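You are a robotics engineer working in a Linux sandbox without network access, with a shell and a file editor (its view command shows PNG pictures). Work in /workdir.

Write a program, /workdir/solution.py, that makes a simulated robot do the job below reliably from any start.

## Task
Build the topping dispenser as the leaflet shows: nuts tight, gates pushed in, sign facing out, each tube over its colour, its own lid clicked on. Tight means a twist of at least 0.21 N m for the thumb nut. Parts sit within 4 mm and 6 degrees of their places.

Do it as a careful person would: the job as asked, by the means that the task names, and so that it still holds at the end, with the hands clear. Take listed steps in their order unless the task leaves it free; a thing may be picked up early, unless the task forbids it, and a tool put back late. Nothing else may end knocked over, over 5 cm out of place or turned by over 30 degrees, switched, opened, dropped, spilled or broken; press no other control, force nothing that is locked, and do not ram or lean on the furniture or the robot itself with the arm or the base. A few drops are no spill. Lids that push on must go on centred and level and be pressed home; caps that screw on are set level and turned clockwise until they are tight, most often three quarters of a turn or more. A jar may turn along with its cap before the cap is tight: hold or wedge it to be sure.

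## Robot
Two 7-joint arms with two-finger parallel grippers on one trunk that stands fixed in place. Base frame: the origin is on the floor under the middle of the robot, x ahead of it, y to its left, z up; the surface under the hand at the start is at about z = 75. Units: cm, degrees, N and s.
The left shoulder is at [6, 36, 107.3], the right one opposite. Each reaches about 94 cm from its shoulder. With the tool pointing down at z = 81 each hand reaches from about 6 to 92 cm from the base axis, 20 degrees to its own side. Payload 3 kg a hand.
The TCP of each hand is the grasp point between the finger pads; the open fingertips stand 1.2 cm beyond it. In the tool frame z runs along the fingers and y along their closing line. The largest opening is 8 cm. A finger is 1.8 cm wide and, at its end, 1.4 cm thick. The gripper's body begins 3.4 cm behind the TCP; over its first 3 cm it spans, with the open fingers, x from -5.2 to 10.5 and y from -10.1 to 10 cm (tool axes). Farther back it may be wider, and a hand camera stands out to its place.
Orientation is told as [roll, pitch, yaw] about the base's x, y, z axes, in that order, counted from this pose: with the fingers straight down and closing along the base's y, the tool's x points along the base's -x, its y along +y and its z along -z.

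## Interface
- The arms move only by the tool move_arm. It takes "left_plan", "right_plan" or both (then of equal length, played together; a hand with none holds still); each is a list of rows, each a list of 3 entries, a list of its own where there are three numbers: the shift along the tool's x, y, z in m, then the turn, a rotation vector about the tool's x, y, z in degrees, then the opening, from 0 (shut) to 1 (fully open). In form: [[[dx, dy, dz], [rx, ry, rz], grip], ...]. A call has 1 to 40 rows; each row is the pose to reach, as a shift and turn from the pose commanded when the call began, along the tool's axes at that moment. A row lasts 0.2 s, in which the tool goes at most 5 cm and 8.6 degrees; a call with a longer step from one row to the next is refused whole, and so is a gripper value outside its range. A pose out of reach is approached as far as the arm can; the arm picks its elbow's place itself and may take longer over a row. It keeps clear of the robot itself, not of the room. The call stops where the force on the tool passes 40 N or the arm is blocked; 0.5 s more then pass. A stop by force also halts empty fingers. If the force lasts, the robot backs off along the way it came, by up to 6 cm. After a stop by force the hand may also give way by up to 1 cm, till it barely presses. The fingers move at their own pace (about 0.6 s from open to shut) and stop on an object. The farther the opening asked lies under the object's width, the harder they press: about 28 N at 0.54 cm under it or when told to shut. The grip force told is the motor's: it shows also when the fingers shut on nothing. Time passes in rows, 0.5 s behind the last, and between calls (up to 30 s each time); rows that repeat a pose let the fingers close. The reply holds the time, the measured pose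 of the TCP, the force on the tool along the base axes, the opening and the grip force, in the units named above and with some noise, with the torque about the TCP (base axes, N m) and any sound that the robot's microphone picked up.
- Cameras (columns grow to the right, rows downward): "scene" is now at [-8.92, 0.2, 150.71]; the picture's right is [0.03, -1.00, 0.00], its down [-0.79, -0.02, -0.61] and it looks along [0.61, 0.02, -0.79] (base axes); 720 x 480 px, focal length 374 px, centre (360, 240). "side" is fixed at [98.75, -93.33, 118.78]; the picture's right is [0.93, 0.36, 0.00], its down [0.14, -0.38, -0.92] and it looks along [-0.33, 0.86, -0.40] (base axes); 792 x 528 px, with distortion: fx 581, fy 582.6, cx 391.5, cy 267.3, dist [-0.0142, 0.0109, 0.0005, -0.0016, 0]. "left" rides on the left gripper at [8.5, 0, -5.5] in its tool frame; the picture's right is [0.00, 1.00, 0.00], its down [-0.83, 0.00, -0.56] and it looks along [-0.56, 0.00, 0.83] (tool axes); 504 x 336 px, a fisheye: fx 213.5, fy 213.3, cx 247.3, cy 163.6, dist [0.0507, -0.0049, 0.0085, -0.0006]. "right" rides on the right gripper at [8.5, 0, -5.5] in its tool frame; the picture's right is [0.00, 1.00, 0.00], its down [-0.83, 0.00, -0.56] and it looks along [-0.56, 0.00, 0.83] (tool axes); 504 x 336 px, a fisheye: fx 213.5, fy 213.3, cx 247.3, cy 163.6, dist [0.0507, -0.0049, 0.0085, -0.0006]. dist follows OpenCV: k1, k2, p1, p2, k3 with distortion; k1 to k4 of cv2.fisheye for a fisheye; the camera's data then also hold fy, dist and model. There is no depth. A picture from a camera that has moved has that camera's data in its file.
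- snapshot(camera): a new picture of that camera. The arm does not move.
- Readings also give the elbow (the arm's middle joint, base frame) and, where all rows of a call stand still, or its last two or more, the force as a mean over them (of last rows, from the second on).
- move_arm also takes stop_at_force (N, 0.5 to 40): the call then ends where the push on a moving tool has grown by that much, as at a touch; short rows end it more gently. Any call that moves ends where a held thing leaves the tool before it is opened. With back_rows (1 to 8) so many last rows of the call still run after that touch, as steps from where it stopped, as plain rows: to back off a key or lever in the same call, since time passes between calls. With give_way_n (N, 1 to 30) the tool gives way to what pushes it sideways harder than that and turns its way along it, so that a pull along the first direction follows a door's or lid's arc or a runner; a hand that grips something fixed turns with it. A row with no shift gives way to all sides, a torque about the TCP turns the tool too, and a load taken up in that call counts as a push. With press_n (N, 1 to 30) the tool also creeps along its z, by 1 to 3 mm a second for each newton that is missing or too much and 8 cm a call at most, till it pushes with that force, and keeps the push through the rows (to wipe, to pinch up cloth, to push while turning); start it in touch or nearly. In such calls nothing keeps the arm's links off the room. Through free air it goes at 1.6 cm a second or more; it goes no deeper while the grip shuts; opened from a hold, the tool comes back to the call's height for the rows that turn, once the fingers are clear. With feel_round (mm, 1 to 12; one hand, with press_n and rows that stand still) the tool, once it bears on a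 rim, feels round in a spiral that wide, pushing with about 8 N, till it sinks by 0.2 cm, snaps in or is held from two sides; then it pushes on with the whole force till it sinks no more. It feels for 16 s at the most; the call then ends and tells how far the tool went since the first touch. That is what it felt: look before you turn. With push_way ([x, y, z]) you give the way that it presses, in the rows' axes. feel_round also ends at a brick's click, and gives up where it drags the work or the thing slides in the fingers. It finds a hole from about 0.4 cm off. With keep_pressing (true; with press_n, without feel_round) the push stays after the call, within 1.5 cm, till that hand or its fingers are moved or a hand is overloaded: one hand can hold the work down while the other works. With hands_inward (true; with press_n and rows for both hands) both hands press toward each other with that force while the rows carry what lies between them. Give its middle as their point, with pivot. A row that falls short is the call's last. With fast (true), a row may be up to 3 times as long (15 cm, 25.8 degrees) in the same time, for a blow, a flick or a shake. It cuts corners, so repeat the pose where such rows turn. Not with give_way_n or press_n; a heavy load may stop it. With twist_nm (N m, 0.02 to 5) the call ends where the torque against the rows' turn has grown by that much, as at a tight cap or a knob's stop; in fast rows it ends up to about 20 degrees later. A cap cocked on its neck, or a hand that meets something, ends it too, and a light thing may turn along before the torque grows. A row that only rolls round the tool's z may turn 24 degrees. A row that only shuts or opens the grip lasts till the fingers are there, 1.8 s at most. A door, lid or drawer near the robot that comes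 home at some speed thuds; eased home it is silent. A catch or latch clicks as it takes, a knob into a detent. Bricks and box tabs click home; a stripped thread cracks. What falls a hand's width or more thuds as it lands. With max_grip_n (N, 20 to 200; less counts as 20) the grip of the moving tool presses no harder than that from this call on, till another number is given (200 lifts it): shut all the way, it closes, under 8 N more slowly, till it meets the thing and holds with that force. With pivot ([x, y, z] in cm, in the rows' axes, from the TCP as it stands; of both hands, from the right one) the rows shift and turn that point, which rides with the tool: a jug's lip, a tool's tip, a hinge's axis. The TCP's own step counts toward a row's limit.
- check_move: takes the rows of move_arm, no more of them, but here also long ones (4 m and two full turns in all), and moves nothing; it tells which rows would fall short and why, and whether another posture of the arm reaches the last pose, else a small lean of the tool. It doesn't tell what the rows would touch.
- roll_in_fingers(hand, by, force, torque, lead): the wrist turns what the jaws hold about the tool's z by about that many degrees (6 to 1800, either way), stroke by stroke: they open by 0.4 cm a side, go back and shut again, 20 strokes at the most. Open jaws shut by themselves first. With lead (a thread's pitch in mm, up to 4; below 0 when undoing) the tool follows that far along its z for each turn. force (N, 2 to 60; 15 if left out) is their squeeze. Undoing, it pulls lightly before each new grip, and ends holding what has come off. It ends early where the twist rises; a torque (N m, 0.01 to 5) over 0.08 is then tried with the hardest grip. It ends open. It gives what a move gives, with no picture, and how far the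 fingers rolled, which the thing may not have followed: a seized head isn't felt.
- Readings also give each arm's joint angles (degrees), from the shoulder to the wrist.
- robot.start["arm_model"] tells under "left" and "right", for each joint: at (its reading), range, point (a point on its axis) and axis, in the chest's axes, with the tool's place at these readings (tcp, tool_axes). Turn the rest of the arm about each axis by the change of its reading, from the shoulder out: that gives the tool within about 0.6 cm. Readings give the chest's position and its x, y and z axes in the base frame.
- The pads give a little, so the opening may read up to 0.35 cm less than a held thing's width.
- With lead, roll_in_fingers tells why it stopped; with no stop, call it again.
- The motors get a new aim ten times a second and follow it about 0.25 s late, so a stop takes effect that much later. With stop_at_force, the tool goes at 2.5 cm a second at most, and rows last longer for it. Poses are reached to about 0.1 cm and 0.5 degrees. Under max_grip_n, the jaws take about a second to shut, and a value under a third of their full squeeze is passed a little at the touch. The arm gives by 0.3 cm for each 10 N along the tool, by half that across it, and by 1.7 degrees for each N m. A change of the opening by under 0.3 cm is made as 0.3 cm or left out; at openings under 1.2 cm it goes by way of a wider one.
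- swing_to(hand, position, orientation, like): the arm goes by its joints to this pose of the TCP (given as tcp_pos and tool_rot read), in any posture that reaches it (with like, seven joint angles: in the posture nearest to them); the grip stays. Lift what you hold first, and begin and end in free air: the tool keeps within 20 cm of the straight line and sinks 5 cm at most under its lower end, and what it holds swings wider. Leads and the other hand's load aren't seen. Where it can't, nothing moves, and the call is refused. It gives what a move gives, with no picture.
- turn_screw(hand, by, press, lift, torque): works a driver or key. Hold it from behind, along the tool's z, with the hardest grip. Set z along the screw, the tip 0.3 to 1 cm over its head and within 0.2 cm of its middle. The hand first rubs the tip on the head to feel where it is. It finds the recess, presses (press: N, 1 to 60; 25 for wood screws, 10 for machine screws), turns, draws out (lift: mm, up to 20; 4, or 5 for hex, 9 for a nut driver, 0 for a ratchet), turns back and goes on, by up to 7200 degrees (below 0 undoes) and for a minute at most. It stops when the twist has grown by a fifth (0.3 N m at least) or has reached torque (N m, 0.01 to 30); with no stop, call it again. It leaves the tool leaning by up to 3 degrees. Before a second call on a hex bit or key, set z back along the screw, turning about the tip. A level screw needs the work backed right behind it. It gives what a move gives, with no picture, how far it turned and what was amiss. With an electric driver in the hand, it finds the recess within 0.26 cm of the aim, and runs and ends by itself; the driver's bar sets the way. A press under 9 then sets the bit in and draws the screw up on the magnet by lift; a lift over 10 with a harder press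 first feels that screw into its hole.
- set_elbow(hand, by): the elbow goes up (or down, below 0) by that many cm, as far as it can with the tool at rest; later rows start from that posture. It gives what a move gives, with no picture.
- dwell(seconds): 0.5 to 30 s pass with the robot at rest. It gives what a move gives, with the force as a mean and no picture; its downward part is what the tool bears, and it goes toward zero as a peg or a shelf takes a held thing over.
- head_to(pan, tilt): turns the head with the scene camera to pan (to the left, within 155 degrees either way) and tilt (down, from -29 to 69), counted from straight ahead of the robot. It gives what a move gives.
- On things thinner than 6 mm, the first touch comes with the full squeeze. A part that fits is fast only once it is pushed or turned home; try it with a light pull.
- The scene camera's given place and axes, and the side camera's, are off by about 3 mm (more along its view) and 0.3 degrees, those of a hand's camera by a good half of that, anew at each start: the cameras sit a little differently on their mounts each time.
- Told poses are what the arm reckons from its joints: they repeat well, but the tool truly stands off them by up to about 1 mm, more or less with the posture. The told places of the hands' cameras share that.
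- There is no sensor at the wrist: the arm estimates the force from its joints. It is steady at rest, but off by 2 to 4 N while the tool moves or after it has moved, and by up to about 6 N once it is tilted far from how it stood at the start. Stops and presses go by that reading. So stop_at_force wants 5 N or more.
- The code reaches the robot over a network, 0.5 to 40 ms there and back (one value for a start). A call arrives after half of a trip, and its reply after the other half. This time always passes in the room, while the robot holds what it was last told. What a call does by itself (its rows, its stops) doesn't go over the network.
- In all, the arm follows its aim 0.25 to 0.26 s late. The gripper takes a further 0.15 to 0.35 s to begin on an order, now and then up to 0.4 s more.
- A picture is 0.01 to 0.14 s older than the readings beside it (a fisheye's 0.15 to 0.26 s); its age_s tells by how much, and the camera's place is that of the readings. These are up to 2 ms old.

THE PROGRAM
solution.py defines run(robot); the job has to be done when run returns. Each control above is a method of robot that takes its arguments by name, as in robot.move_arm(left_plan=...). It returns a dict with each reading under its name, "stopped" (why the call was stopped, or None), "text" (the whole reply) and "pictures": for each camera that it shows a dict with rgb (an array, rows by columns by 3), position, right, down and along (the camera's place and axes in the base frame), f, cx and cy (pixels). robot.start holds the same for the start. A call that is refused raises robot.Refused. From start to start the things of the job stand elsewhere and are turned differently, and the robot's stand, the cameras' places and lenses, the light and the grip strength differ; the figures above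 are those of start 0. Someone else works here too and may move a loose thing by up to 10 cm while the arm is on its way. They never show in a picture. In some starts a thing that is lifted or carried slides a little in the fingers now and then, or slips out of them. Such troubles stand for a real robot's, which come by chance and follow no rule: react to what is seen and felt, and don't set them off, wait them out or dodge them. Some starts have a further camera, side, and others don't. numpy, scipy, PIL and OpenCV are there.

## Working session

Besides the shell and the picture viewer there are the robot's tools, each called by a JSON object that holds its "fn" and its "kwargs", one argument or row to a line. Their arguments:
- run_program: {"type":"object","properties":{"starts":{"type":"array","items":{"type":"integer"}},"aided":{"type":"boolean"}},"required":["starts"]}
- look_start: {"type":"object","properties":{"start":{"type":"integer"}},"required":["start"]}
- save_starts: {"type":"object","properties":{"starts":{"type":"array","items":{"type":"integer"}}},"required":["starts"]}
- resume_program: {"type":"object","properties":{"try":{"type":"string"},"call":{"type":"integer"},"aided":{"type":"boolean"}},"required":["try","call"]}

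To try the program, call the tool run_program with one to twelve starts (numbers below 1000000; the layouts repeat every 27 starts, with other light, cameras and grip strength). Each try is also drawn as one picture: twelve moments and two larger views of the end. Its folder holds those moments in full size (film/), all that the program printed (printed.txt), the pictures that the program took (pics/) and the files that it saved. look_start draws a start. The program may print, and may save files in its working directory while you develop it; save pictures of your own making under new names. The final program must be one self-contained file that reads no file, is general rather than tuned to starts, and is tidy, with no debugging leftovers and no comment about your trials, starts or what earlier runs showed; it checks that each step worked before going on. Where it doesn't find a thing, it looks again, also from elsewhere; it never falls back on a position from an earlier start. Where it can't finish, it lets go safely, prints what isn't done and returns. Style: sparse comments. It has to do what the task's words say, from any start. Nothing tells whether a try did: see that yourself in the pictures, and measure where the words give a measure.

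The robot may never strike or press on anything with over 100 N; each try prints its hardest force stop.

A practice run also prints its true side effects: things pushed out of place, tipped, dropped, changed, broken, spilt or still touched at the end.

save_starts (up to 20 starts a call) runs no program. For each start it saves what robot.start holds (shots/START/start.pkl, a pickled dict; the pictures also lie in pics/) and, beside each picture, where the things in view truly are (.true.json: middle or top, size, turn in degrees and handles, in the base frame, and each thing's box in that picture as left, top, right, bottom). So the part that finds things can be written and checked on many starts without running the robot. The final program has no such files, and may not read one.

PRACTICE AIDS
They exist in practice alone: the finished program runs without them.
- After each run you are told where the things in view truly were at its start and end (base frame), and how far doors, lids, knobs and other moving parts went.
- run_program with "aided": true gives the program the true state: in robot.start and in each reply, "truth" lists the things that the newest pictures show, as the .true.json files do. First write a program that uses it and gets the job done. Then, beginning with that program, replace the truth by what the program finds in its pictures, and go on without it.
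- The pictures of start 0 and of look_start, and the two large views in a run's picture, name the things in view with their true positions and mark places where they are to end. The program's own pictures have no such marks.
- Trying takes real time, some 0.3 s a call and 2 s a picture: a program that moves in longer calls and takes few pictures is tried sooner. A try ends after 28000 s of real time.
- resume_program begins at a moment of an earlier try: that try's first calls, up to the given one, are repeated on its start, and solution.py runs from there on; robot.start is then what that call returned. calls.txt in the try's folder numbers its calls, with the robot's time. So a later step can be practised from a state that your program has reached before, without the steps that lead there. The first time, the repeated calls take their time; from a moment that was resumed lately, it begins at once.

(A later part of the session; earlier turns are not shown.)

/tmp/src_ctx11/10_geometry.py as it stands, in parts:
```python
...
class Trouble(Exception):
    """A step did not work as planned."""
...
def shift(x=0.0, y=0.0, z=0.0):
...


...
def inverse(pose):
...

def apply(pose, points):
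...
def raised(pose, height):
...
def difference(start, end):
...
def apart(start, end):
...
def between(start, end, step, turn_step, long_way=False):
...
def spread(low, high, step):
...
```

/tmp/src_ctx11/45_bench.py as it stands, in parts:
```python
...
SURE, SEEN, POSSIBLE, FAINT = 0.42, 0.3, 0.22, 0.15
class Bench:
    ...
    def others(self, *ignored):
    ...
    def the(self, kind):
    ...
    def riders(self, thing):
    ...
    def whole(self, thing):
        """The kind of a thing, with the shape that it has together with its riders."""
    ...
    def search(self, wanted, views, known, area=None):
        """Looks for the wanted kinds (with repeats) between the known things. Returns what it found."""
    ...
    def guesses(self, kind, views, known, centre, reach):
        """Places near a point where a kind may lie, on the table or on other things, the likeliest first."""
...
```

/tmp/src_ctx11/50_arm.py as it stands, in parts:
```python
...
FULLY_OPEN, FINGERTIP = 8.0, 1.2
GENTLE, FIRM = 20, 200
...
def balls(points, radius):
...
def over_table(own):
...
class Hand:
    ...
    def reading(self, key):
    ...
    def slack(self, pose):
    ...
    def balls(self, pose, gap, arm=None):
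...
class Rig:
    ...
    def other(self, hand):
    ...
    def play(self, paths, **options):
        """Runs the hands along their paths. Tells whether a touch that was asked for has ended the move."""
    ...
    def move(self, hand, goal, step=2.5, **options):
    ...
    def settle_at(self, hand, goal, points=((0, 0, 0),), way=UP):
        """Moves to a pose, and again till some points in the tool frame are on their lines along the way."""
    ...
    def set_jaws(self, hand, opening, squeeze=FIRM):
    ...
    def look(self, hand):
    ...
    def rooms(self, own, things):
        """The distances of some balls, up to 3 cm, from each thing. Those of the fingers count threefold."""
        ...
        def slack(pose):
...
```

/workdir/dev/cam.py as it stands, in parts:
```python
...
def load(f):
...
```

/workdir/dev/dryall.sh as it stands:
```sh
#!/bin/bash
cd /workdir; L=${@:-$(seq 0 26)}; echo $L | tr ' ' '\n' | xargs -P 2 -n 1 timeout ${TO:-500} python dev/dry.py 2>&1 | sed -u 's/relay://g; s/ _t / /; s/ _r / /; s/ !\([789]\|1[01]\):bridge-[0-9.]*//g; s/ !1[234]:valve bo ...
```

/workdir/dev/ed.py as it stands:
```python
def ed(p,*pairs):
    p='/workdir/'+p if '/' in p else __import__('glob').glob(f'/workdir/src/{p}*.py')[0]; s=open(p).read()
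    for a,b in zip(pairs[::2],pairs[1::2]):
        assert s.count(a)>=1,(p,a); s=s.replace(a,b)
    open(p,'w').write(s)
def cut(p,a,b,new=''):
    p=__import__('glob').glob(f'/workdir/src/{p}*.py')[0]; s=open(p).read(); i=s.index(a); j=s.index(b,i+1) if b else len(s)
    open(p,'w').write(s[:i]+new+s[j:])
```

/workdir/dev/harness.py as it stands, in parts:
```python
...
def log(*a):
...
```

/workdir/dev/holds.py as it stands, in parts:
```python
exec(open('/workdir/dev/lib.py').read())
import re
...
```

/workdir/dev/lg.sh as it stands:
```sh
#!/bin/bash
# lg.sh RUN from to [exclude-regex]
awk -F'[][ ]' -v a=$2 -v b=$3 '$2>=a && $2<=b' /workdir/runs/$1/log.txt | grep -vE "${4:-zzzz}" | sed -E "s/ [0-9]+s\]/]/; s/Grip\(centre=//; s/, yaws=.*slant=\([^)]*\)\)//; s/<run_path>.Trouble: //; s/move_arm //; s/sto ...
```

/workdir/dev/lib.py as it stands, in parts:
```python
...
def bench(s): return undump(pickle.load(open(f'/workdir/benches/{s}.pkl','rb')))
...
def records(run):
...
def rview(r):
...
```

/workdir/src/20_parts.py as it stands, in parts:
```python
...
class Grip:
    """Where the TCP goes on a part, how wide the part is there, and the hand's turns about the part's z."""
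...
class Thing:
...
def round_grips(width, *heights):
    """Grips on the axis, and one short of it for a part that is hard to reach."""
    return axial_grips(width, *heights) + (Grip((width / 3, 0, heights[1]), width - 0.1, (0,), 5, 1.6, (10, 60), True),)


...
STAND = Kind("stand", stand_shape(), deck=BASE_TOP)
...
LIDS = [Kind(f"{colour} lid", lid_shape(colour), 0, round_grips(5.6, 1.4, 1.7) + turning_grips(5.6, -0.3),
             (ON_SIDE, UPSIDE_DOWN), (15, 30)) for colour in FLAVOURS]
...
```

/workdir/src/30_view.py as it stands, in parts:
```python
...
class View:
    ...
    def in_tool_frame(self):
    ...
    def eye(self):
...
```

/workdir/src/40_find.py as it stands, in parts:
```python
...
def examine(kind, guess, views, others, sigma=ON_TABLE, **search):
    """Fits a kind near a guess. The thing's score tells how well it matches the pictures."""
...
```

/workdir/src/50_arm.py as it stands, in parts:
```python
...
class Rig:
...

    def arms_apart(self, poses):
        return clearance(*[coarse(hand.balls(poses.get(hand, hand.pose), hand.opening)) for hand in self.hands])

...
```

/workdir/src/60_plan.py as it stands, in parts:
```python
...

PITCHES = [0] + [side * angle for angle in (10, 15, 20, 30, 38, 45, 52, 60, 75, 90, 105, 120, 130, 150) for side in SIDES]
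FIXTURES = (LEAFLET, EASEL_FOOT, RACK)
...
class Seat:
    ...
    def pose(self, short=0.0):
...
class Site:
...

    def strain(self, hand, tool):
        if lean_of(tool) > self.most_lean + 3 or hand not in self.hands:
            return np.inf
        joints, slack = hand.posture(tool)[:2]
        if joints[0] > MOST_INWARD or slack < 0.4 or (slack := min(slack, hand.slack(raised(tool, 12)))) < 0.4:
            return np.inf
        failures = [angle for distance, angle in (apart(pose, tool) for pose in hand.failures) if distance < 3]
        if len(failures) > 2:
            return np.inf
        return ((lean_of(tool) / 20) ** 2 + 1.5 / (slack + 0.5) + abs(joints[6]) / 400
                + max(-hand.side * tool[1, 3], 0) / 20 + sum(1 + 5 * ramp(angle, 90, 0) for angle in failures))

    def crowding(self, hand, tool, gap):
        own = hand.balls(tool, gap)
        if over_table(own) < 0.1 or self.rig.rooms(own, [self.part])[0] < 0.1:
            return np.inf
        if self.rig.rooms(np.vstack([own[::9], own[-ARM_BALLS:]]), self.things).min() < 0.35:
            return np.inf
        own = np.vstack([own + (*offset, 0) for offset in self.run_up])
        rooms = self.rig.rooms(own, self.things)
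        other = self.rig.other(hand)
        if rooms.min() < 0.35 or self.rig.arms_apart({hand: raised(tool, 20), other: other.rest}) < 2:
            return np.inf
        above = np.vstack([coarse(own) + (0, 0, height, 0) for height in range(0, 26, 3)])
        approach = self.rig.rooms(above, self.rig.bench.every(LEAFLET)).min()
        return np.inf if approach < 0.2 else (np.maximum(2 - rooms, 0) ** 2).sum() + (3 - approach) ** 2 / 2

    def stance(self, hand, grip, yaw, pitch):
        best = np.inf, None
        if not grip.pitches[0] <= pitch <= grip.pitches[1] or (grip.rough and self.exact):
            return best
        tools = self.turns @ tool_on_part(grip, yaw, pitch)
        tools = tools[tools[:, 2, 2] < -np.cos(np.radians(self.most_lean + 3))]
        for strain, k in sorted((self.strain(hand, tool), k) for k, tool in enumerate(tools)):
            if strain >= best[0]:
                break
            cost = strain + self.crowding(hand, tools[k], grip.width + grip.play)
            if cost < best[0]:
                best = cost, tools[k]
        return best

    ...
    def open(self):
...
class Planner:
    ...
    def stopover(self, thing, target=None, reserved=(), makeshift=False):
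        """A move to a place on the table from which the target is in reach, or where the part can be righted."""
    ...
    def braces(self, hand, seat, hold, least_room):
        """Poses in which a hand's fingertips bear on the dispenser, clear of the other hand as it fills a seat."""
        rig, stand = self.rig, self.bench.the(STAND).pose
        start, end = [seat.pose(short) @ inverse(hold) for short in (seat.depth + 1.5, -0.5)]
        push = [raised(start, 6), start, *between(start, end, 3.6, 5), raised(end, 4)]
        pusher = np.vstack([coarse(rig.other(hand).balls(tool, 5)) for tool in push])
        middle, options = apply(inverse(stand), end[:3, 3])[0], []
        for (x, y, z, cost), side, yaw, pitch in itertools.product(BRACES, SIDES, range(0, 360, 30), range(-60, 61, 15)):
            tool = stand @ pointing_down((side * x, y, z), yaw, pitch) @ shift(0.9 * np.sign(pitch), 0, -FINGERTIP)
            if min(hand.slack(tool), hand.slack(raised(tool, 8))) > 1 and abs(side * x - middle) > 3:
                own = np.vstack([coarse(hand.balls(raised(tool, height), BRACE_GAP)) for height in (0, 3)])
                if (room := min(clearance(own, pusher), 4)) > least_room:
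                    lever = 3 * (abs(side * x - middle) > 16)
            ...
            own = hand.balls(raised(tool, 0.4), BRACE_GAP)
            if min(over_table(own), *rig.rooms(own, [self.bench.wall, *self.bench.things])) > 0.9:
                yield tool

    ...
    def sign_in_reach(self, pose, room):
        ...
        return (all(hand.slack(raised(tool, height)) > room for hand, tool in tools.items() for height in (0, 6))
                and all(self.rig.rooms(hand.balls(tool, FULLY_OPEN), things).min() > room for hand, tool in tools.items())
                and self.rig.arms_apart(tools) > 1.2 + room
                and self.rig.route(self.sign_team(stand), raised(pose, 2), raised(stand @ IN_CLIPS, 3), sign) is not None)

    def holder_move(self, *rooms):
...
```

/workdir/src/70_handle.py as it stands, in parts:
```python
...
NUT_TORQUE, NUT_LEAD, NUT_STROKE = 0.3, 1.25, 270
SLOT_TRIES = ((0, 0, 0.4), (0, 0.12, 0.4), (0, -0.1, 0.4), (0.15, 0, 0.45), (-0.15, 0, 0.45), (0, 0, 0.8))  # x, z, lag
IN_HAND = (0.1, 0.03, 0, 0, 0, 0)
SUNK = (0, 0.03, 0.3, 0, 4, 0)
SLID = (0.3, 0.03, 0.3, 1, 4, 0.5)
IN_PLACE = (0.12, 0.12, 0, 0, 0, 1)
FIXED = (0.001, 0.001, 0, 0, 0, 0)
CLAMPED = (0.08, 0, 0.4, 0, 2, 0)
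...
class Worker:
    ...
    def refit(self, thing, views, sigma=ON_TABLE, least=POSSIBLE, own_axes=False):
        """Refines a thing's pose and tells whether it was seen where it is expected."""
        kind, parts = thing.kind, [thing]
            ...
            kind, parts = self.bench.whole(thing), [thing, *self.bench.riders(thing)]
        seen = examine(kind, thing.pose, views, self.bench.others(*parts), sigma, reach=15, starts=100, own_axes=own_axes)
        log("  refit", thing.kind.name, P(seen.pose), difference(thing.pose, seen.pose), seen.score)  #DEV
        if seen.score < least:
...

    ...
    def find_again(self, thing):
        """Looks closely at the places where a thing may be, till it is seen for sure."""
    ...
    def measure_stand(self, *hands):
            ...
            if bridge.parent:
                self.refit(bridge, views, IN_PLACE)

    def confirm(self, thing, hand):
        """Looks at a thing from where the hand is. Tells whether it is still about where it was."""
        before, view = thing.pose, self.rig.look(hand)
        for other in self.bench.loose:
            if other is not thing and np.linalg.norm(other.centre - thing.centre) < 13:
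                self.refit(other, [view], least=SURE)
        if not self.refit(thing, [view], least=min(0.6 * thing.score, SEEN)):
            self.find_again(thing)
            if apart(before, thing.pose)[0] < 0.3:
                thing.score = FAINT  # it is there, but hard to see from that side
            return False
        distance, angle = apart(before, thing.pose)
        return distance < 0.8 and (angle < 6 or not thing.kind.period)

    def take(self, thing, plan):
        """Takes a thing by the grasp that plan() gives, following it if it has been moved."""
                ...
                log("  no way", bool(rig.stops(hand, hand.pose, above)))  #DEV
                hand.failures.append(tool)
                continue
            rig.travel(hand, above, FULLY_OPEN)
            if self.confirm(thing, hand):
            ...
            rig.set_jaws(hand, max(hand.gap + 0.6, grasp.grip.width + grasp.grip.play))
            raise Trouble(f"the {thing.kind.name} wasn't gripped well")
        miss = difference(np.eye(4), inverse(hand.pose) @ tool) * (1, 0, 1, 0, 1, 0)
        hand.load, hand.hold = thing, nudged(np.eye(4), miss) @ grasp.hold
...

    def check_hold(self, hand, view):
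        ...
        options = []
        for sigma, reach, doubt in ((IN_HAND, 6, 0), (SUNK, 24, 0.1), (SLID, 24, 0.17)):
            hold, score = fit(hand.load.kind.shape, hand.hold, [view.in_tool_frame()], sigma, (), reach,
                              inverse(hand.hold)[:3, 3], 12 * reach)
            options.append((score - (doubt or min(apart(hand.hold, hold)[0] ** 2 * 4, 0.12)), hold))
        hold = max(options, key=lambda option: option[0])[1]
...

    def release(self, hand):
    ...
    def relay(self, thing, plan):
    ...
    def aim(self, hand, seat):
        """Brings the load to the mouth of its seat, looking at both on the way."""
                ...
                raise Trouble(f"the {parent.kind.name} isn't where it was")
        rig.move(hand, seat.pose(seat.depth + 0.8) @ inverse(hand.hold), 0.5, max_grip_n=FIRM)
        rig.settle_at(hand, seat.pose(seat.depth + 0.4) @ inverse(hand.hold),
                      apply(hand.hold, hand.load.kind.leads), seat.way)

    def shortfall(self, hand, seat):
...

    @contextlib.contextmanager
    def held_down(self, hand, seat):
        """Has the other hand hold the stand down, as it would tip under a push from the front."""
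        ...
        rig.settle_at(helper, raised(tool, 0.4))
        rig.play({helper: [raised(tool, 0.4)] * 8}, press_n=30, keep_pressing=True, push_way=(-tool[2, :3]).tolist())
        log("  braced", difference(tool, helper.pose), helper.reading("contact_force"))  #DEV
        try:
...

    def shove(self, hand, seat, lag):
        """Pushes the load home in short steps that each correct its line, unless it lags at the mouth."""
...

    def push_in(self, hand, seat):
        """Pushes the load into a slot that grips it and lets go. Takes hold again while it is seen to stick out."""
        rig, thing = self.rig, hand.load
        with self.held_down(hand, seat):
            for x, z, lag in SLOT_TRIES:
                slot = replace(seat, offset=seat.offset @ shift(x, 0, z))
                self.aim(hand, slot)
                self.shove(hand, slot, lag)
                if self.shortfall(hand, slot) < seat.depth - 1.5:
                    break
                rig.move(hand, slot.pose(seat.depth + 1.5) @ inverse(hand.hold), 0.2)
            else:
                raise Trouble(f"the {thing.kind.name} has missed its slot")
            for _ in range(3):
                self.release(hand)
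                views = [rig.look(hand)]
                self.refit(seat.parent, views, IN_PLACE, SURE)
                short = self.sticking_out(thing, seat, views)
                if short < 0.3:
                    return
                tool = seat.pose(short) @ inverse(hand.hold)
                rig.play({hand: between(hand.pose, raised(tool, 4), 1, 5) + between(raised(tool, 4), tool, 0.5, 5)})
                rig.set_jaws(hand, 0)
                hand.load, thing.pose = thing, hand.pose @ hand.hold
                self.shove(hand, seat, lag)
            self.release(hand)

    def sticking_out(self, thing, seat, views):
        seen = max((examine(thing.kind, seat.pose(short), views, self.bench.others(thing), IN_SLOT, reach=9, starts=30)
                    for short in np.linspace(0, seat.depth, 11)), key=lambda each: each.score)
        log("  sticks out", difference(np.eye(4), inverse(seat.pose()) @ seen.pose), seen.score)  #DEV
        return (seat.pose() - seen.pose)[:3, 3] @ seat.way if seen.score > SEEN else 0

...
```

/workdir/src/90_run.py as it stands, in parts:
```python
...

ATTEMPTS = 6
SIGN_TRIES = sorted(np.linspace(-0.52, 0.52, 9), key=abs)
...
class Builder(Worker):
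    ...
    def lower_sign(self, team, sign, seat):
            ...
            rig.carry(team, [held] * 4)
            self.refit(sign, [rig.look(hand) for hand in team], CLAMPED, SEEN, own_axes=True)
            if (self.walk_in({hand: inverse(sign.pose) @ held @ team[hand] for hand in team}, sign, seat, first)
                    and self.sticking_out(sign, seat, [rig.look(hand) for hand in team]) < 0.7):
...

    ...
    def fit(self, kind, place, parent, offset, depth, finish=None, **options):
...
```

View /tmp/m.png

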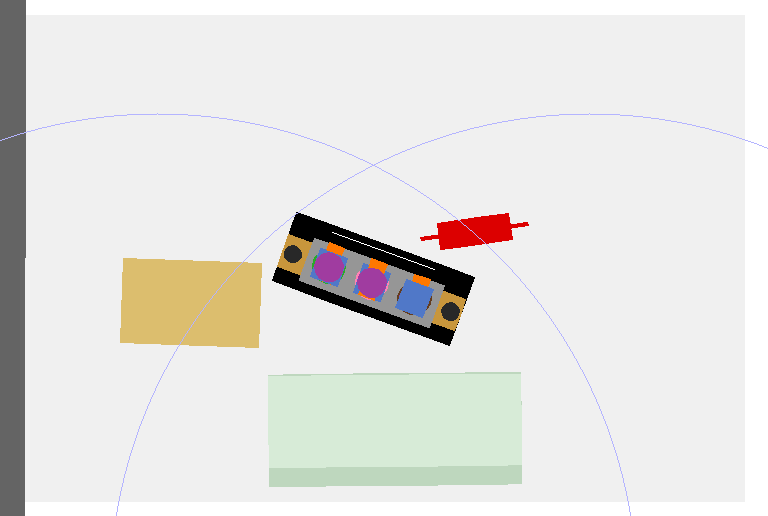

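```bash
cd /workdir && cp -r src /tmp/src_037 && cat > /tmp/e.py <<'E'
import sys; sys.path.insert(0,'/workdir/dev')
from ed import *
ed('20','''(Grip((width / 3, 0, heights[1]), width - 0.1, (0,), 5, 1.6, (10, 60), True),)''','''(Grip((0.9, 0, heights[1]), width, (0,), 5, 1.6, (30, 60), True),)''')
ed('50','''    def arms_apart(self, poses):''','''    def free_above(self, own, things, room):
        """Whether some balls have room on their way straight up."""
        return all(self.rooms(own + (0, 0, height, 0), things).min() > room for height in spread(0, 12, 1.2))

    def arms_apart(self, poses):''')
ed('60','(10, 15, 20, 30, 38, 45, 52,','(10, 15, 20, 30, 38, 41, 45, 52,',
'''    def strain(self, hand, tool):''','''    def strain(self, hand, tool, spare=0.4):''',
'''slack < 0.4 or (slack := min(slack, hand.slack(raised(tool, 12)))) < 0.4:''','''slack < spare or (slack := min(slack, hand.slack(raised(tool, 12)))) < spare:''',
'''sorted((self.strain(hand, tool), k) for''','''sorted((self.strain(hand, tool, 0.05 if grip.rough else 0.4), k) for''',
'''            if min(over_table(own), *rig.rooms(own, [self.bench.wall, *self.bench.things])) > 0.9:
''','''            if min(over_table(own), *rig.rooms(own, things)) > 0.9 and rig.free_above(own, things, 0.6):
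''',
'''        middle, options = apply(inverse(stand), end[:3, 3])[0], []
''','''        middle, things, options = apply(inverse(stand), end[:3, 3])[0], [self.bench.wall, *self.bench.things], []
''',
'''                and all(self.rig.rooms(hand.balls(tool, FULLY_OPEN), things).min() > room for hand, tool in tools.items())
                and self.rig.arms_apart(tools) > 1.2 + room
''','''                and all(self.rig.rooms(hand.balls(tool, FULLY_OPEN), things).min() > room for hand, tool in tools.items())
                and self.rig.arms_apart(tools) > 1.2 + room
                and all(self.rig.free_above(hand.balls(tool, FULLY_OPEN), things, 0.7 * room) for hand, tool in tools.items())
''',
'''    def crowding(self, hand, tool, gap):
        own = hand.balls(tool, gap)
        if over_table(own) < 0.1 or self.rig.rooms(own, [self.part])[0] < 0.1:''','''    def crowding(self, hand, tool, gap):
        own = hand.balls(tool, gap)
        if over_table(own) < 0.1 or (not hand.load and self.rig.rooms(own, [self.part])[0] < 0.1):''')
ed('70','''        seen = examine(kind, thing.pose, views, self.bench.others(*parts), sigma, reach=15, starts=100, own_axes=own_axes)
''','''        look = partial(examine, kind, thing.pose, views, self.bench.others(*parts), sigma, own_axes=own_axes)
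        seen = max(look(reach=15, starts=100), look(reach=4), key=lambda each: each.score)
''',
'''                self.refit(bridge, views, IN_PLACE)

''','''                self.refit(bridge, views, IN_PLACE)
        return views

    def outmatched(self, thing, view):
        """Whether a picture shows a thing more clearly at another place near by."""
        kind, known = self.bench.whole(thing), self.bench.others(thing, *self.bench.riders(thing))
        return any(guess.score > thing.score + 0.08 and np.linalg.norm(guess.centre - Thing(kind, thing.pose).centre) > 0.7
                   for guess in self.bench.guesses(kind, [view], known, thing.centre, kind.shape.radius + 11))

''',
'''        before, view = thing.pose, self.rig.look(hand)
''','''        before, score, view = thing.pose, thing.score, self.rig.look(hand)
''',
'''        if not self.refit(thing, [view], least=min(0.6 * thing.score, SEEN)):
            self.find_again(thing)
            if apart(before, thing.pose)[0] < 0.3:
                thing.score = FAINT  # it is there, but hard to see from that side
            return False
        distance, angle = apart(before, thing.pose)
''','''        seen = self.refit(thing, [view], least=min(0.6 * score, SEEN))
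        distance, angle = apart(before, thing.pose)
        if not seen or ((thing.score < 0.8 * score or distance > 0.5) and self.outmatched(thing, view)):
            self.find_again(thing)
            if apart(before, thing.pose)[0] < 0.3:
                thing.score = FAINT  # it is there, but hard to see from that side
            return False
''',
'''            hand.failures.append(tool)
            raise Trouble(f"the fingers met something over the {thing.kind.name}")
''','''            self.missed(hand, thing, "the fingers met something over")
''',
'''            raise Trouble(f"the {thing.kind.name} wasn't gripped well")
''','''            self.missed(hand, thing, "the fingers didn't shut well on")
''',
'''    def take(self, thing, plan):''','''    def missed(self, hand, thing, how):
        hand.failures.append(hand.pose)
        self.rig.lost.append(thing)
        raise Trouble(f"{how} the {thing.kind.name}")

    def take(self, thing, plan):''',
'''        for sigma, reach, doubt in ((IN_HAND, 6, 0), (SUNK, 24, 0.1), (SLID, 24, 0.17)):
            hold, score = fit(hand.load.kind.shape, hand.hold, [view.in_tool_frame()], sigma, (), reach,
                              inverse(hand.hold)[:3, 3], 12 * reach)
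''','''        for sag, sigma, reach, doubt in HOLDS:
            guess = shift(*-sag * hand.pose[2, :3]) @ hand.hold
            hold, score = fit(hand.load.kind.shape, guess, [view.in_tool_frame()], sigma, (), reach,
                              inverse(guess)[:3, 3], 12 * reach)
''',
'''IN_PLACE = (0.12''','''HOLDS = ((0, IN_HAND, 6, 0), (0, SUNK, 24, 0.1), (0, SLID, 24, 0.17), (1.2, SLID, 24, 0.22), (2.4, SLID, 24, 0.22))
IN_PLACE = (0.12''',
'''        rig.move(hand, seat.pose(seat.depth + 0.8) @ inverse(hand.hold), 0.5, max_grip_n=FIRM)
        rig.settle_at(hand, seat.pose(seat.depth + 0.4) @ inverse(hand.hold),
                      apply(hand.hold, hand.load.kind.leads), seat.way)
''','''        near, mouth = [seat.pose(seat.depth + short) @ inverse(hand.hold) for short in (0.8, 0.4)]
        if rig.move(hand, near, 0.5, max_grip_n=FIRM, stop_at_force=12) and apart(hand.pose, near)[0] > 0.3:
            raise Trouble(f"the {hand.load.kind.name} has met something before its seat")
        rig.settle_at(hand, mouth, apply(hand.hold, hand.load.kind.leads), seat.way)
''',
'''        rig.play({helper: [raised(tool, 0.4)] * 8}, press_n=30, keep_pressing=True, push_way=(-tool[2, :3]).tolist())
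''','''        self.bear_down(helper)
''',
'''    @contextlib.contextmanager
    def held_down''','''    def bear_down(self, hand):
        if hand.reading("contact_force")[2] < BRACE_FORCE / 2:
            self.rig.play({hand: [hand.pose] * 8}, press_n=BRACE_FORCE, keep_pressing=True,
                          push_way=(-hand.pose[2, :3]).tolist())

    @contextlib.contextmanager
    def held_down''',
'''SLOT_TRIES =''','''BRACE_FORCE = 29
SLOT_TRIES =''')
cut('70','    def push_in(self','    def sticking_out','''    def push_in(self, hand, seat):
        """Pushes the load into a slot that grips it and lets go. Takes hold again while it is seen to stick out."""
        rig, thing = self.rig, hand.load
        with self.held_down(hand, seat):
            for x, z, lag in SLOT_TRIES:
                slot = replace(seat, offset=seat.offset @ shift(x, 0, z))
                self.aim(hand, slot)
                self.shove(hand, slot, lag)
                if self.shortfall(hand, slot) < seat.depth - 1.5:
                    break
                rig.move(hand, slot.pose(seat.depth + 1.5) @ inverse(hand.hold), 0.2)
                self.bear_down(rig.other(hand))
            else:
                raise Trouble(f"the {thing.kind.name} has missed its slot")
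            self.release(hand)
        for _ in range(3):
            views = [rig.look(hand), *self.measure_stand(hand)]
            self.refit(seat.parent, views, IN_PLACE, SURE)
            short = self.sticking_out(thing, seat, views)
            if short < 0.25:
                return
            thing.pose = seat.pose(short)
            tool = thing.pose @ inverse(hand.hold)
            rig.set_jaws(hand, hand.grip.width + hand.grip.play)
            with self.held_down(hand, seat):
                rig.play({hand: between(hand.pose, raised(tool, 4), 1, 5) + between(raised(tool, 4), tool, 0.5, 5)})
                rig.set_jaws(hand, 0)
                hand.load = thing
                self.shove(hand, seat, lag)
                self.release(hand)

''')
ed('90','ATTEMPTS = 6','ATTEMPTS = 10')
E
python /tmp/e.py; python dev/gates.py 037 | cut -c1-170 | head -40; grep -h "sticks out" runs/037_*/log.txt | sed -E 's/.*sticks out//' | awk '{print}' | tr -d '[]' | awk '{printf "%s/%s ",$2,$7}'
```

```text
037_start110 brace 8,1 4.9:2(-0.04) 4.7:1(+0.06) 4.6:5(+0.05) 4.3:11(+0.08) 4.1:15 3.8:16 3.2:16 2.8:15 2.4:17 1.8:18 1.3:17 0.8:16 0.4:15 0.0:17 -0.3:24 moved [-0.04, -0
037_start110 brace -14,1 4.9:3(-0.01) 4.7:3(+0.03) 4.5:5(+0.05) 4.3:9(+0.07) 3.7:10 3.2:11 2.7:10 2.3:12 1.9:10 1.3:12 0.9:12 0.5:13 0.0:11 -0.2:19 moved [0.04, -0.0]
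037_start110 brace -8,1 4.9:1(+0.11) 4.7:3(-0.04) 4.5:7(+0.09) 4.3:10(+0.12) 3.8:14 3.2:15 2.8:15 2.3:16 1.9:16 1.3:15 0.9:16 0.4:16 -0.1:13 -0.2:21 moved [0.04, 0.06]
037_start111 brace 8,1 5.0:1(+0.01) 4.7:2(-0.01) 4.6:4(+0.06) 4.4:9(+0.06) 4.2:13 3.8:15 3.2:15 2.7:16 2.4:16 1.7:14 1.4:15 0.9:14 0.4:16 0.0:15 -0.3:20 moved [-0.09, 0.0
037_start111 brace 15,1 5.0:2(+0.01) 4.7:3(+0.04) 4.6:6(+0.09) 4.3:9(-0.06) 4.1:12 4.0:17 3.0:11 2.7:12 2.3:13 1.8:11 1.4:12 0.8:12 0.4:11 -0.1:11 -0.3:16 moved [-0.04, 0
037_start111 brace -7,1 4.9:1(-0.01) 4.6:3(-0.01) 4.5:5(+0.04) 4.3:7(+0.06) 3.6:9 3.2:9 2.8:9 2.3:8 1.9:9 1.3:8 0.9:9 0.4:8 0.0:9 -0.2:16 moved [0.02, 0.01]
037_start112 brace 14,1 4.9:1(-0.06) 4.7:2(+0.01) 4.5:4(+0.05) 5.0:2(+0.01) 4.8:3 4.6:6 4.3:11 3.6:8 3.2:9 2.8:12 2.2:11 1.9:12 1.4:15 0.9:16 0.5:20 0.0:18 -0.4:17 moved 
037_start112 brace -14,1 5.0:2(-0.02) 4.7:3(+0.01) 4.5:5(+0.04) 4.2:10(+0.05) 3.8:12 3.2:11 2.8:12 2.3:14 1.8:16 1.4:16 0.9:16 0.4:16 0.0:16 -0.2:23 moved [0.05, -0.09]
037_start112 brace -8,1 4.9:2(+0.00) 4.8:3(-0.00) 4.5:5(+0.05) 4.2:8(+0.01) 3.8:10 3.2:11 2.8:12 2.4:14 1.7:15 1.4:15 0.8:14 0.5:15 -0.0:19 -0.2:25 moved [0.04, -0.09]
037_start114 brace 8,1 4.9:2(+0.04) 4.7:2(-0.02) 4.6:3(-0.03) 4.3:7(+0.07) 3.8:8 3.2:10 2.8:10 2.4:10 1.8:11 1.4:9 0.9:9 0.5:10 -0.1:9 -0.2:15 moved [-0.09, -0.05]
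037_start114 brace 14,1 4.9:1(+0.09) 4.7:1(-0.03) 4.6:5(+0.06) 4.4:10(+0.09) 4.2:15 3.7:17 3.2:18 2.8:18 2.4:19 1.8:19 1.4:19 0.9:20 0.5:21 -0.0:22 -0.3:28 moved [-0.11, 
037_start114 brace -14,-5 5.0:1(+0.06) 4.7:2(+0.02) 4.6:4(-0.05) 4.4:7(+0.13) 4.1:11 3.8:13 3.2:14 2.8:13 2.2:14 1.9:15 1.3:14 0.9:14 0.5:15 -0.1:14 -0.3:17 moved [-0.05,
037_start115 brace 14,-5 4.9:1(+0.03) 4.7:3(+0.05) 4.6:6(-0.04) 4.3:10(+0.14) 4.0:12 3.7:13 3.1:11 2.8:13 2.2:12 1.8:12 1.4:11 0.9:11 0.4:11 0.1:11 -0.2:17 moved [-0.06, 
037_start115 brace -14,1 5.0:3(-0.06) 4.7:2(+0.11) 4.6:6(-0.01) 4.3:8(+0.01) 3.9:12 3.2:13 2.8:13 2.3:15 1.7:14 1.5:15 0.9:15 0.3:13 0.0:15 -0.3:20 moved [0.05, 0.05]
037_start115 brace -8,1 5.0:4(-0.02) 4.7:4(+0.01) 4.5:5(+0.06) 4.3:8(+0.03) 4.0:10 3.7:11 3.3:10 2.7:11 2.3:12 1.9:13 1.3:13 0.9:12 0.5:13 -0.1:11 -0.3:16 moved [-0.01, 0
037_start117 brace 7,1 4.9:2(+0.00) 4.8:4(+0.10) 4.6:6(+0.07) 4.4:11(+0.10) 3.9:16 3.2:17 2.7:16 2.3:17 1.9:16 1.3:16 0.9:17 0.5:17 -0.0:15 -0.2:22 moved [0.03, -0.01]
037_start117 brace -14,1 5.0:0(-0.05) 4.8:1(+0.01) 4.6:5(+0.01) 4.4:7(+0.07) 4.1:11 3.7:12 3.2:12 2.7:12 2.3:11 1.9:10 1.3:11 0.9:11 0.5:12 -0.1:12 -0.2:18 moved [-0.02, 
037_start117 brace -7,1 5.0:3(+0.05) 4.8:3(-0.05) 4.5:6(-0.01) 4.3:6(+0.05) 4.0:7 3.6:8 3.2:7 2.8:9 2.2:8 1.8:9 1.4:9 0.9:7 0.4:7 -0.0:8 -0.1:17 moved [0.03, 0.03]
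037_start118 brace 8,1 4.9:2(+0.02) 4.7:2(-0.00) 4.6:6(-0.02) 4.3:8(+0.11) 4.1:13 3.8:16 3.2:17 2.8:17 2.3:18 1.9:19 1.3:18 0.9:18 0.3:17 -0.0:15 -0.3:20 moved [0.09, 0.0
037_start118 brace 15,1 4.9:1(+0.02) 4.8:3(-0.01) 4.7:10(+0.06) 4.3:13(+0.13) 3.9:16 3.2:15 2.8:18 2.3:17 1.8:16 1.4:18 0.9:18 0.5:17 -0.1:17 -0.2:22 moved [0.05, 0.02]
037_start118 brace -13,1 5.0:1(-0.07) 4.7:2(+0.05) 4.6:4(+0.07) 4.4:9(+0.07) 4.1:14 3.7:14 3.2:13 2.7:12 2.3:13 1.7:13 1.4:13 0.8:14 0.6:15 0.0:16 -0.4:22 moved [-0.06, 0
037_start119 brace 8,1 5.0:1(+0.07) 4.7:2(-0.01) 4.5:5(+0.05) 4.3:9(+0.09) 4.0:12 3.7:14 3.2:13 2.8:13 2.3:13 1.7:13 1.4:13 0.9:13 0.4:14 -0.0:14 -0.2:19 moved [0.07, -0.
037_start119 brace -14,1 4.9:2(-0.04) 4.7:3(+0.00) 4.5:6(+0.07) 4.3:9(+0.07) 3.8:11 3.2:11 2.8:11 2.2:13 1.8:12 1.3:11 1.0:13 0.5:13 -0.1:12 -0.2:19 moved [-0.04, 0.14]
037_start119 brace -8,1 4.9:2(-0.02) 4.7:5(+0.13) 4.4:9(+0.09) 4.2:12(+0.09) 3.8:15 3.1:16 2.8:15 2.3:15 1.9:14 1.3:14 0.9:15 0.5:12 -0.1:14 -0.2:20 moved [0.0, 0.07]
037_start120 brace 8,1 4.9:2(+0.06) 4.7:1(+0.00) 4.6:4(+0.01) 4.2:6(+0.07) 3.8:9 3.2:9 2.8:8 2.2:8 1.8:8 1.4:7 0.9:8 0.5:9 -0.1:9 -0.3:14 moved [0.04, 0.05]
037_start120 brace 14,1 4.9:3(+0.05) 4.7:2(-0.00) 4.6:4(+0.01) 4.3:7(+0.05) 4.1:10 3.7:10 3.2:10 2.7:11 2.3:9 1.8:11 1.4:10 1.0:11 0.4:11 -0.1:10 -0.2:14 moved [-0.03, -0
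037_start120 brace -14,-5 5.0:1(-0.05) 4.8:1(+0.03) 4.6:6(+0.17) 4.5:9(+0.11) 4.1:13 3.7:13 3.1:14 2.8:13 2.3:12 1.7:13 1.4:13 0.9:13 0.5:14 -0.1:12 -0.2:19 moved [0.02, 
037_start121 brace 8,1 4.9:1(+0.04) 4.7:3(+0.05) 4.5:4(+0.04) 4.3:9(+0.08) 3.8:11 3.2:11 2.7:11 2.4:11 1.8:11 1.4:11 0.8:12 0.4:12 -0.1:12 -0.2:19 moved [0.14, 0.08]
037_start121 brace -14,1 4.9:2(-0.04) 4.7:3(+0.01) 4.5:4(+0.03) 4.4:7(+0.02) 4.1:9 3.7:10 3.2:11 2.8:10 2.3:11 1.8:11 1.4:11 0.9:12 0.4:12 0.0:10 -0.3:17 moved [-0.09, 0.
037_start121 brace -8,1 5.0:1(-0.02) 4.8:4(-0.01) 4.5:6(+0.02) 4.3:9(+0.03) 4.1:12 3.7:12 3.2:12 2.7:12 2.3:13 1.8:14 1.3:14 0.9:13 0.5:12 -0.0:13 -0.2:20 moved [-0.02, -
-0.06/0.67 -0.06/0.64 -0.09/0.62 -0.02/0.55 0.15/0.46 0.14/0.46 0.2/0.44 0.67/0.60 0.27/0.50 0.14/0.47 0.11/0.48 0.65/0.53 -0.18/0.51 0.09/0.45 -0.09/0.70 -0.11/0.63 0.75/0.68 0.16/0.43 -0.05/0.60 -0.09/0.54 0.01/0.49 0.12/0.46 0.14/0.46 0.63/0.66 -0.04/0.67 -0.07/0.69 -0.05/0.58 0.79/0.68 0.11/0.34 0.18/0.46 0.17/0.46 0.66/0.64 -0.04/0.67 0.18/0.47 -0.07/0.28 0.39/0.64 -0.1/0.57 -0.13/0.27 0.01/0.50 0.54/0.68 
```

```bash
cd /workdir && cat > /tmp/t6.py <<'E'
exec(open('/workdir/dev/lib.py').read())
import re
for run in sorted(glob.glob('/workdir/runs/037_*')):
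    run=run.split('/')[-1]; R=records(run); L=open(f'/workdir/runs/{run}/log.txt').read().split('\n')
    for i,l in enumerate(L):
        m=re.search(r'^\[(\d+) .*refit sign \([-\d.]+ [-\d.]+ 78',l)
        if m:
            c=int(m[1]); (v1,_),(v2,b)=rview(R[c-1]),rview(R[c]); st=b.the(STAND)
            s=max((examine(STAND,st.pose,[v1,v2],b.others(st),**k) for k in (dict(reach=15,starts=100),dict(reach=4))),key=lambda e:e.score)
            d=difference(np.eye(4),inverse(st.pose)@s.pose)
            ok=[re.search(r'sign (-?1) (\S+) (\S+)',x) for x in L[i:i+60]]; ok=[x[2] for x in ok if x and float(x[3])<.3]
            print(run,c,d[[0,1,5]],'%.2f'%s.score,ok[:2])
E
python /tmp/t6.py
```

```text
037_start110 927 [ 0.03  0.05 -0.33] 0.51 ['0.00', '0.13']
037_start111 825 [ 0.1  -0.07  0.09] 0.52 ['0.13', '0.00']
037_start112 1108 [-0.09  0.33 -1.9 ] 0.46 ['0.00']
037_start112 1138 [-0.1   0.46 -2.17] 0.47 ['0.00', '0.00']
037_start112 1170 [-0.07  0.44 -2.08] 0.48 ['0.00', '0.00']
037_start112 1257 [-0.12  0.6  -2.59] 0.47 ['-0.39', '0.00']
037_start114 825 [ 0.09  0.07 -0.16] 0.55 ['0.00', '0.13']
037_start117 972 [ 0.   -0.08  0.03] 0.59 ['0.00', '0.00']
037_start118 875 [ 0.    0.09 -0.06] 0.58 ['0.13', '0.13']
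037_start119 831 [ 0.03 -0.01 -0.  ] 0.54 ['0.00', '0.13']
037_start120 857 [0.04 0.04 0.03] 0.54 ['0.26', '0.13']
037_start121 933 [ 0.06 -0.03  0.06] 0.53 ['0.00', '0.13']
```

```bash
cd /workdir && cat > /tmp/e.py <<'E'
import sys; sys.path.insert(0,'/workdir/dev')
from ed import *
ed('90','''            self.refit(sign, [rig.look(hand) for hand in team], CLAMPED, SEEN, own_axes=True)
''','''            views = [rig.look(hand) for hand in team]
            self.refit(seat.parent, views, least=SURE)
            self.refit(sign, views, CLAMPED, SEEN, own_axes=True)
''')
E
python /tmp/e.py; cat > dev/x_lid.py <<'E'

def _lid(self):
    for kind in (LIDS[2], LIDS[0]):
        thing = self.bench.the(kind)
        self.relay(thing, lambda: self.planner.stopover(thing))
def _steps(self):
    yield "finding the parts", self.survey
    yield "lid", partial(_lid, self)
Builder.steps = _steps
ATTEMPTS = 2
E
(NOSAVE=1 timeout 400 python dev/dry.py dry/25_21 2>&1 | tail -3 | cut -c1-250) & (NOSAVE=1 timeout 400 python dev/dry.py 7 2>&1 | tail -3 | cut -c1-350); wait; python build.py dev/x_lid.py
```

```text
dry/25_21 ok calls 49 rows 565 33s relay:21:holder 
7 ok calls 642 rows 4536 184s relay:1:tray relay:1:nut relay:1:cup relay:1:nut relay:1:gate t7/11 s61/163 relay:11:body relay:13:gate relay:14:gate relay:15:lid relay:21:holder !7:bridge-1.6 !8:bridge-1.6 !12:valve body-0.6
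2791 lines
```

{"fn": "run_program", "kwargs": {
  "starts": [7,4]
}}

```text
start 7: the program ran to its end; ended at 163 s after 78 calls; force stops 0; side effects: none; picture: runs/038_start7/film.png
truly, at the start (base frame, cm): dispenser stand middle [63.2, -21.1, 80.9], turned -88.0 degrees; crumb tray middle [45.5, 2.2, 75.8], turned -118.0 degrees; dispenser bridge middle [75.3, -22.7, 75.8], turned -90.0 degrees; topping sign middle [64.5, 8.5, 76.9], turned -85.0 degrees; topping cup middle [53.0, 20.5, 76.6], turned -110.0 degrees; valve body middle [65.5, -46.0, 78.3], turned -89.0 degrees; slide gate middle [51.8, -75.4, 76.3], turned -88.0 degrees; chocolate chip tube middle [87.8, -58.8, 79.6], turned -13.0 degrees; topping cup middle [74.8, 0.9, 76.6], turned 148.0 degrees; valve body middle [55.6, -48.2, 77.7], turned -25.0 degrees; slide gate middle [51.2, -29.2, 76.3], turned -111.0 degrees; sprinkle tube middle [44.5, -47.9, 79.6], turned 83.0 degrees; topping cup middle [50.1, -16.0, 76.6], turned 103.0 degrees; valve body middle [86.9, -70.6, 77.7], turned 108.0 degrees; slide gate middle [47.1, -59.1, 76.3], turned -142.0 degrees; pistachio tube middle [68.6, -75.4, 79.6], turned -40.0 degrees
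truly, at the end (base frame, cm): dispenser stand middle [63.2, -21.1, 80.9], turned -88.0 degrees; crumb tray middle [45.5, 2.2, 75.8], turned -118.0 degrees; dispenser bridge middle [75.3, -22.7, 75.8], turned -90.0 degrees; topping sign middle [64.5, 8.5, 76.9], turned -85.0 degrees; topping cup middle [53.0, 20.5, 76.6], turned -110.0 degrees; valve body middle [65.5, -46.0, 78.3], turned -89.0 degrees; slide gate middle [51.8, -75.4, 76.3], turned -88.0 degrees; chocolate chip tube middle [87.8, -58.8, 79.6], turned -13.0 degrees; topping cup middle [74.8, 0.9, 76.6], turned 148.0 degrees; valve body middle [55.6, -48.2, 77.7], turned -25.0 degrees; slide gate middle [51.2, -29.2, 76.3], turned -111.0 degrees; sprinkle tube middle [44.5, -47.9, 79.6], turned 83.0 degrees; topping cup middle [50.1, -16.0, 76.6], turned 103.0 degrees; valve body middle [86.9, -70.6, 77.7], turned 108.0 degrees; slide gate middle [47.1, -59.1, 76.3], turned -142.0 degrees; pistachio tube middle [68.6, -75.4, 79.6], turned -40.0 degrees

start 4: the program ran to its end; ended at 202 s after 97 calls; force stops 0; side effects: none; picture: runs/038_start4/film.png
truly, at the start (base frame, cm): dispenser stand middle [67.5, -17.6, 80.9], turned -97.0 degrees; crumb tray middle [53.1, 24.1, 75.8], turned 11.0 degrees; dispenser bridge middle [80.7, -17.8, 75.8], turned -92.0 degrees; topping sign middle [68.5, 9.9, 76.9], turned -94.0 degrees; topping cup middle [70.3, 26.9, 76.6], turned -10.0 degrees; valve body middle [70.3, -39.3, 78.3], turned -92.0 degrees; slide gate middle [46.3, -20.0, 76.3], turned 97.0 degrees; chocolate chip tube middle [63.4, -66.2, 79.6], turned 19.0 degrees; topping cup middle [42.8, 0.6, 76.6], turned -96.0 degrees; valve body middle [74.7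, -70.0, 77.7], turned 34.0 degrees; slide gate middle [39.5, -24.4, 76.3], turned -6.0 degrees; sprinkle tube middle [78.3, -39.5, 80.3], turned -92.0 degrees; topping cup middle [76.4, 19.0, 76.6], turned 176.0 degrees; valve body middle [39.9, -40.7, 77.7], turned 21.0 degrees; slide gate middle [44.2, -32.6, 76.3], turned 4.0 degrees; pistachio tube middle [90.6, -57.5, 79.6], turned -17.0 degrees
truly, at the end (base frame, cm): dispenser stand middle [67.5, -17.6, 80.9], turned -97.0 degrees; crumb tray middle [53.1, 24.1, 75.8], turned 11.0 degrees; dispenser bridge middle [80.7, -17.8, 75.8], turned -92.0 degrees; topping sign middle [68.5, 9.9, 76.9], turned -94.0 degrees; topping cup middle [70.3, 26.9, 76.6], turned -10.0 degrees; valve body middle [70.3, -39.3, 78.3], turned -92.0 degrees; slide gate middle [46.3, -20.0, 76.3], turned 97.0 degrees; chocolate chip tube middle [63.4, -66.2, 79.6], turned 19.0 degrees; topping cup middle [42.8, 0.6, 76.6], turned -96.0 degrees; valve body middle [74.7, -70.0, 77.7], turned 34.0 degrees; slide gate middle [39.5, -24.4, 76.3], turned -6.0 degrees; sprinkle tube middle [78.3, -39.5, 80.3], turned -92.0 degrees; topping cup middle [76.4, 19.0, 76.6], turned 176.0 degrees; valve body middle [39.9, -40.7, 77.7], turned 21.0 degrees; slide gate middle [44.2, -32.6, 76.3], turned 4.0 degrees; pistachio tube middle [90.6, -57.5, 79.6], turned -17.0 degrees
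Stopped, because there is no way to take the brown lid. Not done: lid.
```

```bash
cd /workdir && for s in 7 4; do echo == $s; W=170 dev/lg.sh 038_start$s 36 100 "snapshot|swing_to|max_grip" | grep -E "lid|grip|TROUB|hold|stop|settle" | tail -32; done
```

```text
== 7
[36] refit sign holder (64.39 8.37 75.00|94.5 t0.0) [-0. 0.02 0. 0. 0. 0.07] 0.60
[36] refit pink lid (78.68 10.50 75.00|0.0 t0.0) [-0. -0.02 0. 0. 0. 0. ] 0.77
[36] refit green lid (87.45 -1.43 75.00|-0.0 t0.0) [ 0.02 0.04 0. 0. 0. -0. ] 0.73
[36] refit brown lid (85.34 24.23 75.00|0.0 t0.0) [ 0. -0. 0. 0. 0. 0.] 0.70
[36] refit slide gate (51.61 -75.41 75.00|-88.2 t0.0) [-0.01 -0. 0. 0. 0. 0.34] 0.62
[36] refit slide gate (51.12 -29.22 75.00|-110.9 t0.0) [0.06 0.13 0. 0. 0. 0.21] 0.63
[36] refit slide gate (46.97 -59.05 75.00|-141.5 t0.0) [0. 0.09 0. 0. 0. 0.71] 0.61
[36] STEP 1 lid
[36] take green lid (87.57 -1.34 75.00|-0.0 t0.0) left (0.9, 0, 1.7), width=5.6 lean 41 22.75
[40] refit green lid (87.66 -1.32 75.00|-0.0 t0.0) [ 0.09 0.02 0. 0. 0. -0. ] 0.68
[42] refit green lid (87.70 -1.29 75.00|-0.0 t0.0) [ 0.04 0.03 0. 0. 0. -0.01] 0.68
[45] {stop: 6} left [87.0, -0.81, 76.69] F [0.9, 0.3, -0.8] gap 7.21 
[49] gripped 5.58 19.3 [ 0.5 -0.4 -0.9] [ 0.03 0. 0. 0.25 0.43 -0.28]
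[55] hold [-0. -0.] 0.84 gap 5.58
[56] {stop: 6} left [70.39, 25.53, 77.1] F [-0.7, -0.2, 0.2] gap 5.58 
[57] {stop: 6} left [70.33, 25.57, 76.69] F [-1.7, 0.0, 2.6] gap 5.58 
[59] take brown lid (85.41 24.36 75.00|0.0 t0.0) left (0, 0, 1.7), width=5.6 lean 10 1.53
[62] refit brown lid (85.45 24.42 75.00|0.0 t0.0) [ 0.04 0.06 0. 0. 0. -0. ] 0.73
[64] refit brown lid (85.44 24.46 75.00|0.0 t0.0) [-0.01 0.04 0. 0. 0. 0.02] 0.68
[67] {stop: 6} left [85.43, 24.47, 76.69] F [-0.4, -0.1, 0.0] gap 7.17 
[69] gripped 5.61 19.5 [-0.2 -0.3 0. ] [-0.04 -0.05 -0.01 0.08 0.29 -0.32]
[72] hold [0.01 0. ] 0.69 gap 5.61
[73] {stop: 6} left [82.1, 24.73, 77.09] F [0.4, 0.7, 0.5] gap 5.61 
[74] {stop: 6} left [82.16, 24.74, 76.68] F [0.5, -0.5, 1.3] gap 5.61 
== 4
[36] refit sign holder (68.49 10.02 75.00|85.6 t0.0) [-0.02 -0. 0. 0. 0. -0.06] 0.58
[36] refit pink lid (78.56 30.03 75.00|0.0 t0.0) [ 0. -0. 0. 0. 0. -0.] 0.74
[36] refit green lid (86.33 4.64 75.00|-0.0 t0.0) [-0. -0. 0. 0. 0. 0.] 0.72
[36] refit slide gate (46.23 -19.95 75.00|97.0 t0.0) [ 0. -0.01 0. 0. 0. 0.12] 0.53
[36] refit slide gate (44.12 -32.52 75.00|3.9 t0.0) [ 0.07 0.03 0. 0. 0. -0.2 ] 0.55
[36] refit slide gate (39.40 -24.36 75.00|-6.1 t0.0) [ 0.01 -0.06 0. 0. 0. -0.02] 0.61
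[36] refit brown lid (91.88 15.04 75.00|0.0 t0.0) [-0. 0.03 0. 0. 0. 0.01] 0.55
[36] STEP 1 lid
[36] take green lid (86.34 4.60 75.00|-0.0 t0.0) left (0, 0, 1.7), width=5.6 lean 30 6.12
[39] refit brown lid (91.86 14.98 75.00|0.0 t0.0) [-0. 0.04 0. 0. 0. 0.01] 0.48
[39] refit green lid (86.37 4.69 75.00|0.0 t0.0) [0.02 0.09 0. 0. 0. 0.01] 0.68
[41] refit brown lid (91.94 15.02 75.00|0.0 t0.0) [ 0.08 0.04 0. 0. 0. -0. ] 0.28
[41] refit green lid (86.38 4.71 75.00|0.0 t0.0) [ 0.02 0.02 0. 0. 0. -0. ] 0.52
[44] {stop: 6} left [86.4, 4.71, 76.7] F [-0.6, 0.5, -0.2] gap 7.20 
[46] gripped 5.62 17.1 [-0.2 0.1 -0.2] [ 0.02 -0.03 0.03 0.25 -0.07 -0.06]
[50] hold [0.08 0.01] 0.69 gap 5.62
[51] {stop: 6} left [54.34, 5.62, 77.1] F [-0.8, 0.3, -0.7] gap 5.62 
[52] {stop: 6} left [54.32, 5.6, 76.74] F [-0.2, 1.2, -0.6] gap 5.62 
[54] take brown lid (91.86 14.98 75.00|0.0 t0.0) left (0, 0, 1.7), width=5.6 lean 38 10.05
[57] refit brown lid (91.92 15.06 75.00|0.0 t0.0) [ 0.06 0.07 0. 0. 0. -0.01] 0.61
[59] refit brown lid (91.65 14.78 75.00|0.0 t0.0) [-0.27 -0.27 0. 0. 0. 0. ] 0.02
[69] searched brown lid [91.92 15.06 75.69] [((95.05 18.92 75.00|0.0 t0.0), 0.51), ((95.06 18.92 76.37|-0.0 t180.0), 0.37), ((93.86 16.29 77.79|170.4 t90.0), 0.17), ((91.
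[69] TROUBLE there is no way to take the brown lid
[78] take green lid (54.37 5.66 75.00|0.0 t0.0) left (0, 0, 1.4), width=5.6 lean 0 0.56
[82] refit green lid (54.27 5.62 75.00|-0.0 t0.0) [-0.1 -0.04 0. 0. 0. -0.01] 0.67
[84] refit green lid (54.29 5.75 75.00|-0.0 t0.0) [0.02 0.12 0. 0. 0. 0. ] 0.63
[87] {stop: 6} left [54.34, 5.76, 76.41] F [-1.3, 1.2, -1.2] gap 7.20 
[89] gripped 5.58 17.4 [-1.1 1.2 -1.6] [-0.03 0. 0.03 0.19 0.12 -0.09]
[92] hold [0.03 0. ] 0.57 gap 5.58
[93] {stop: 6} left [54.31, 5.67, 76.85] F [-2.3, 0.2, 0.1] gap 5.58 
[94] {stop: 6} left [54.43, 5.62, 76.43] F [-2.3, -0.2, 1.9] gap 5.58 
[96] TROUBLE there is no way to take the brown lid
```

```bash
cd /workdir && python build.py && cp solution.py dev/solution_039.py && (TO=1500 nice -n 15 dev/dryall.sh > /tmp/dryall.txt 2>&1 &) ; df -h /workdir | tail -1
```

```text
2781 lines
/dev/vda        252G  2.9G   79G   4% /
```

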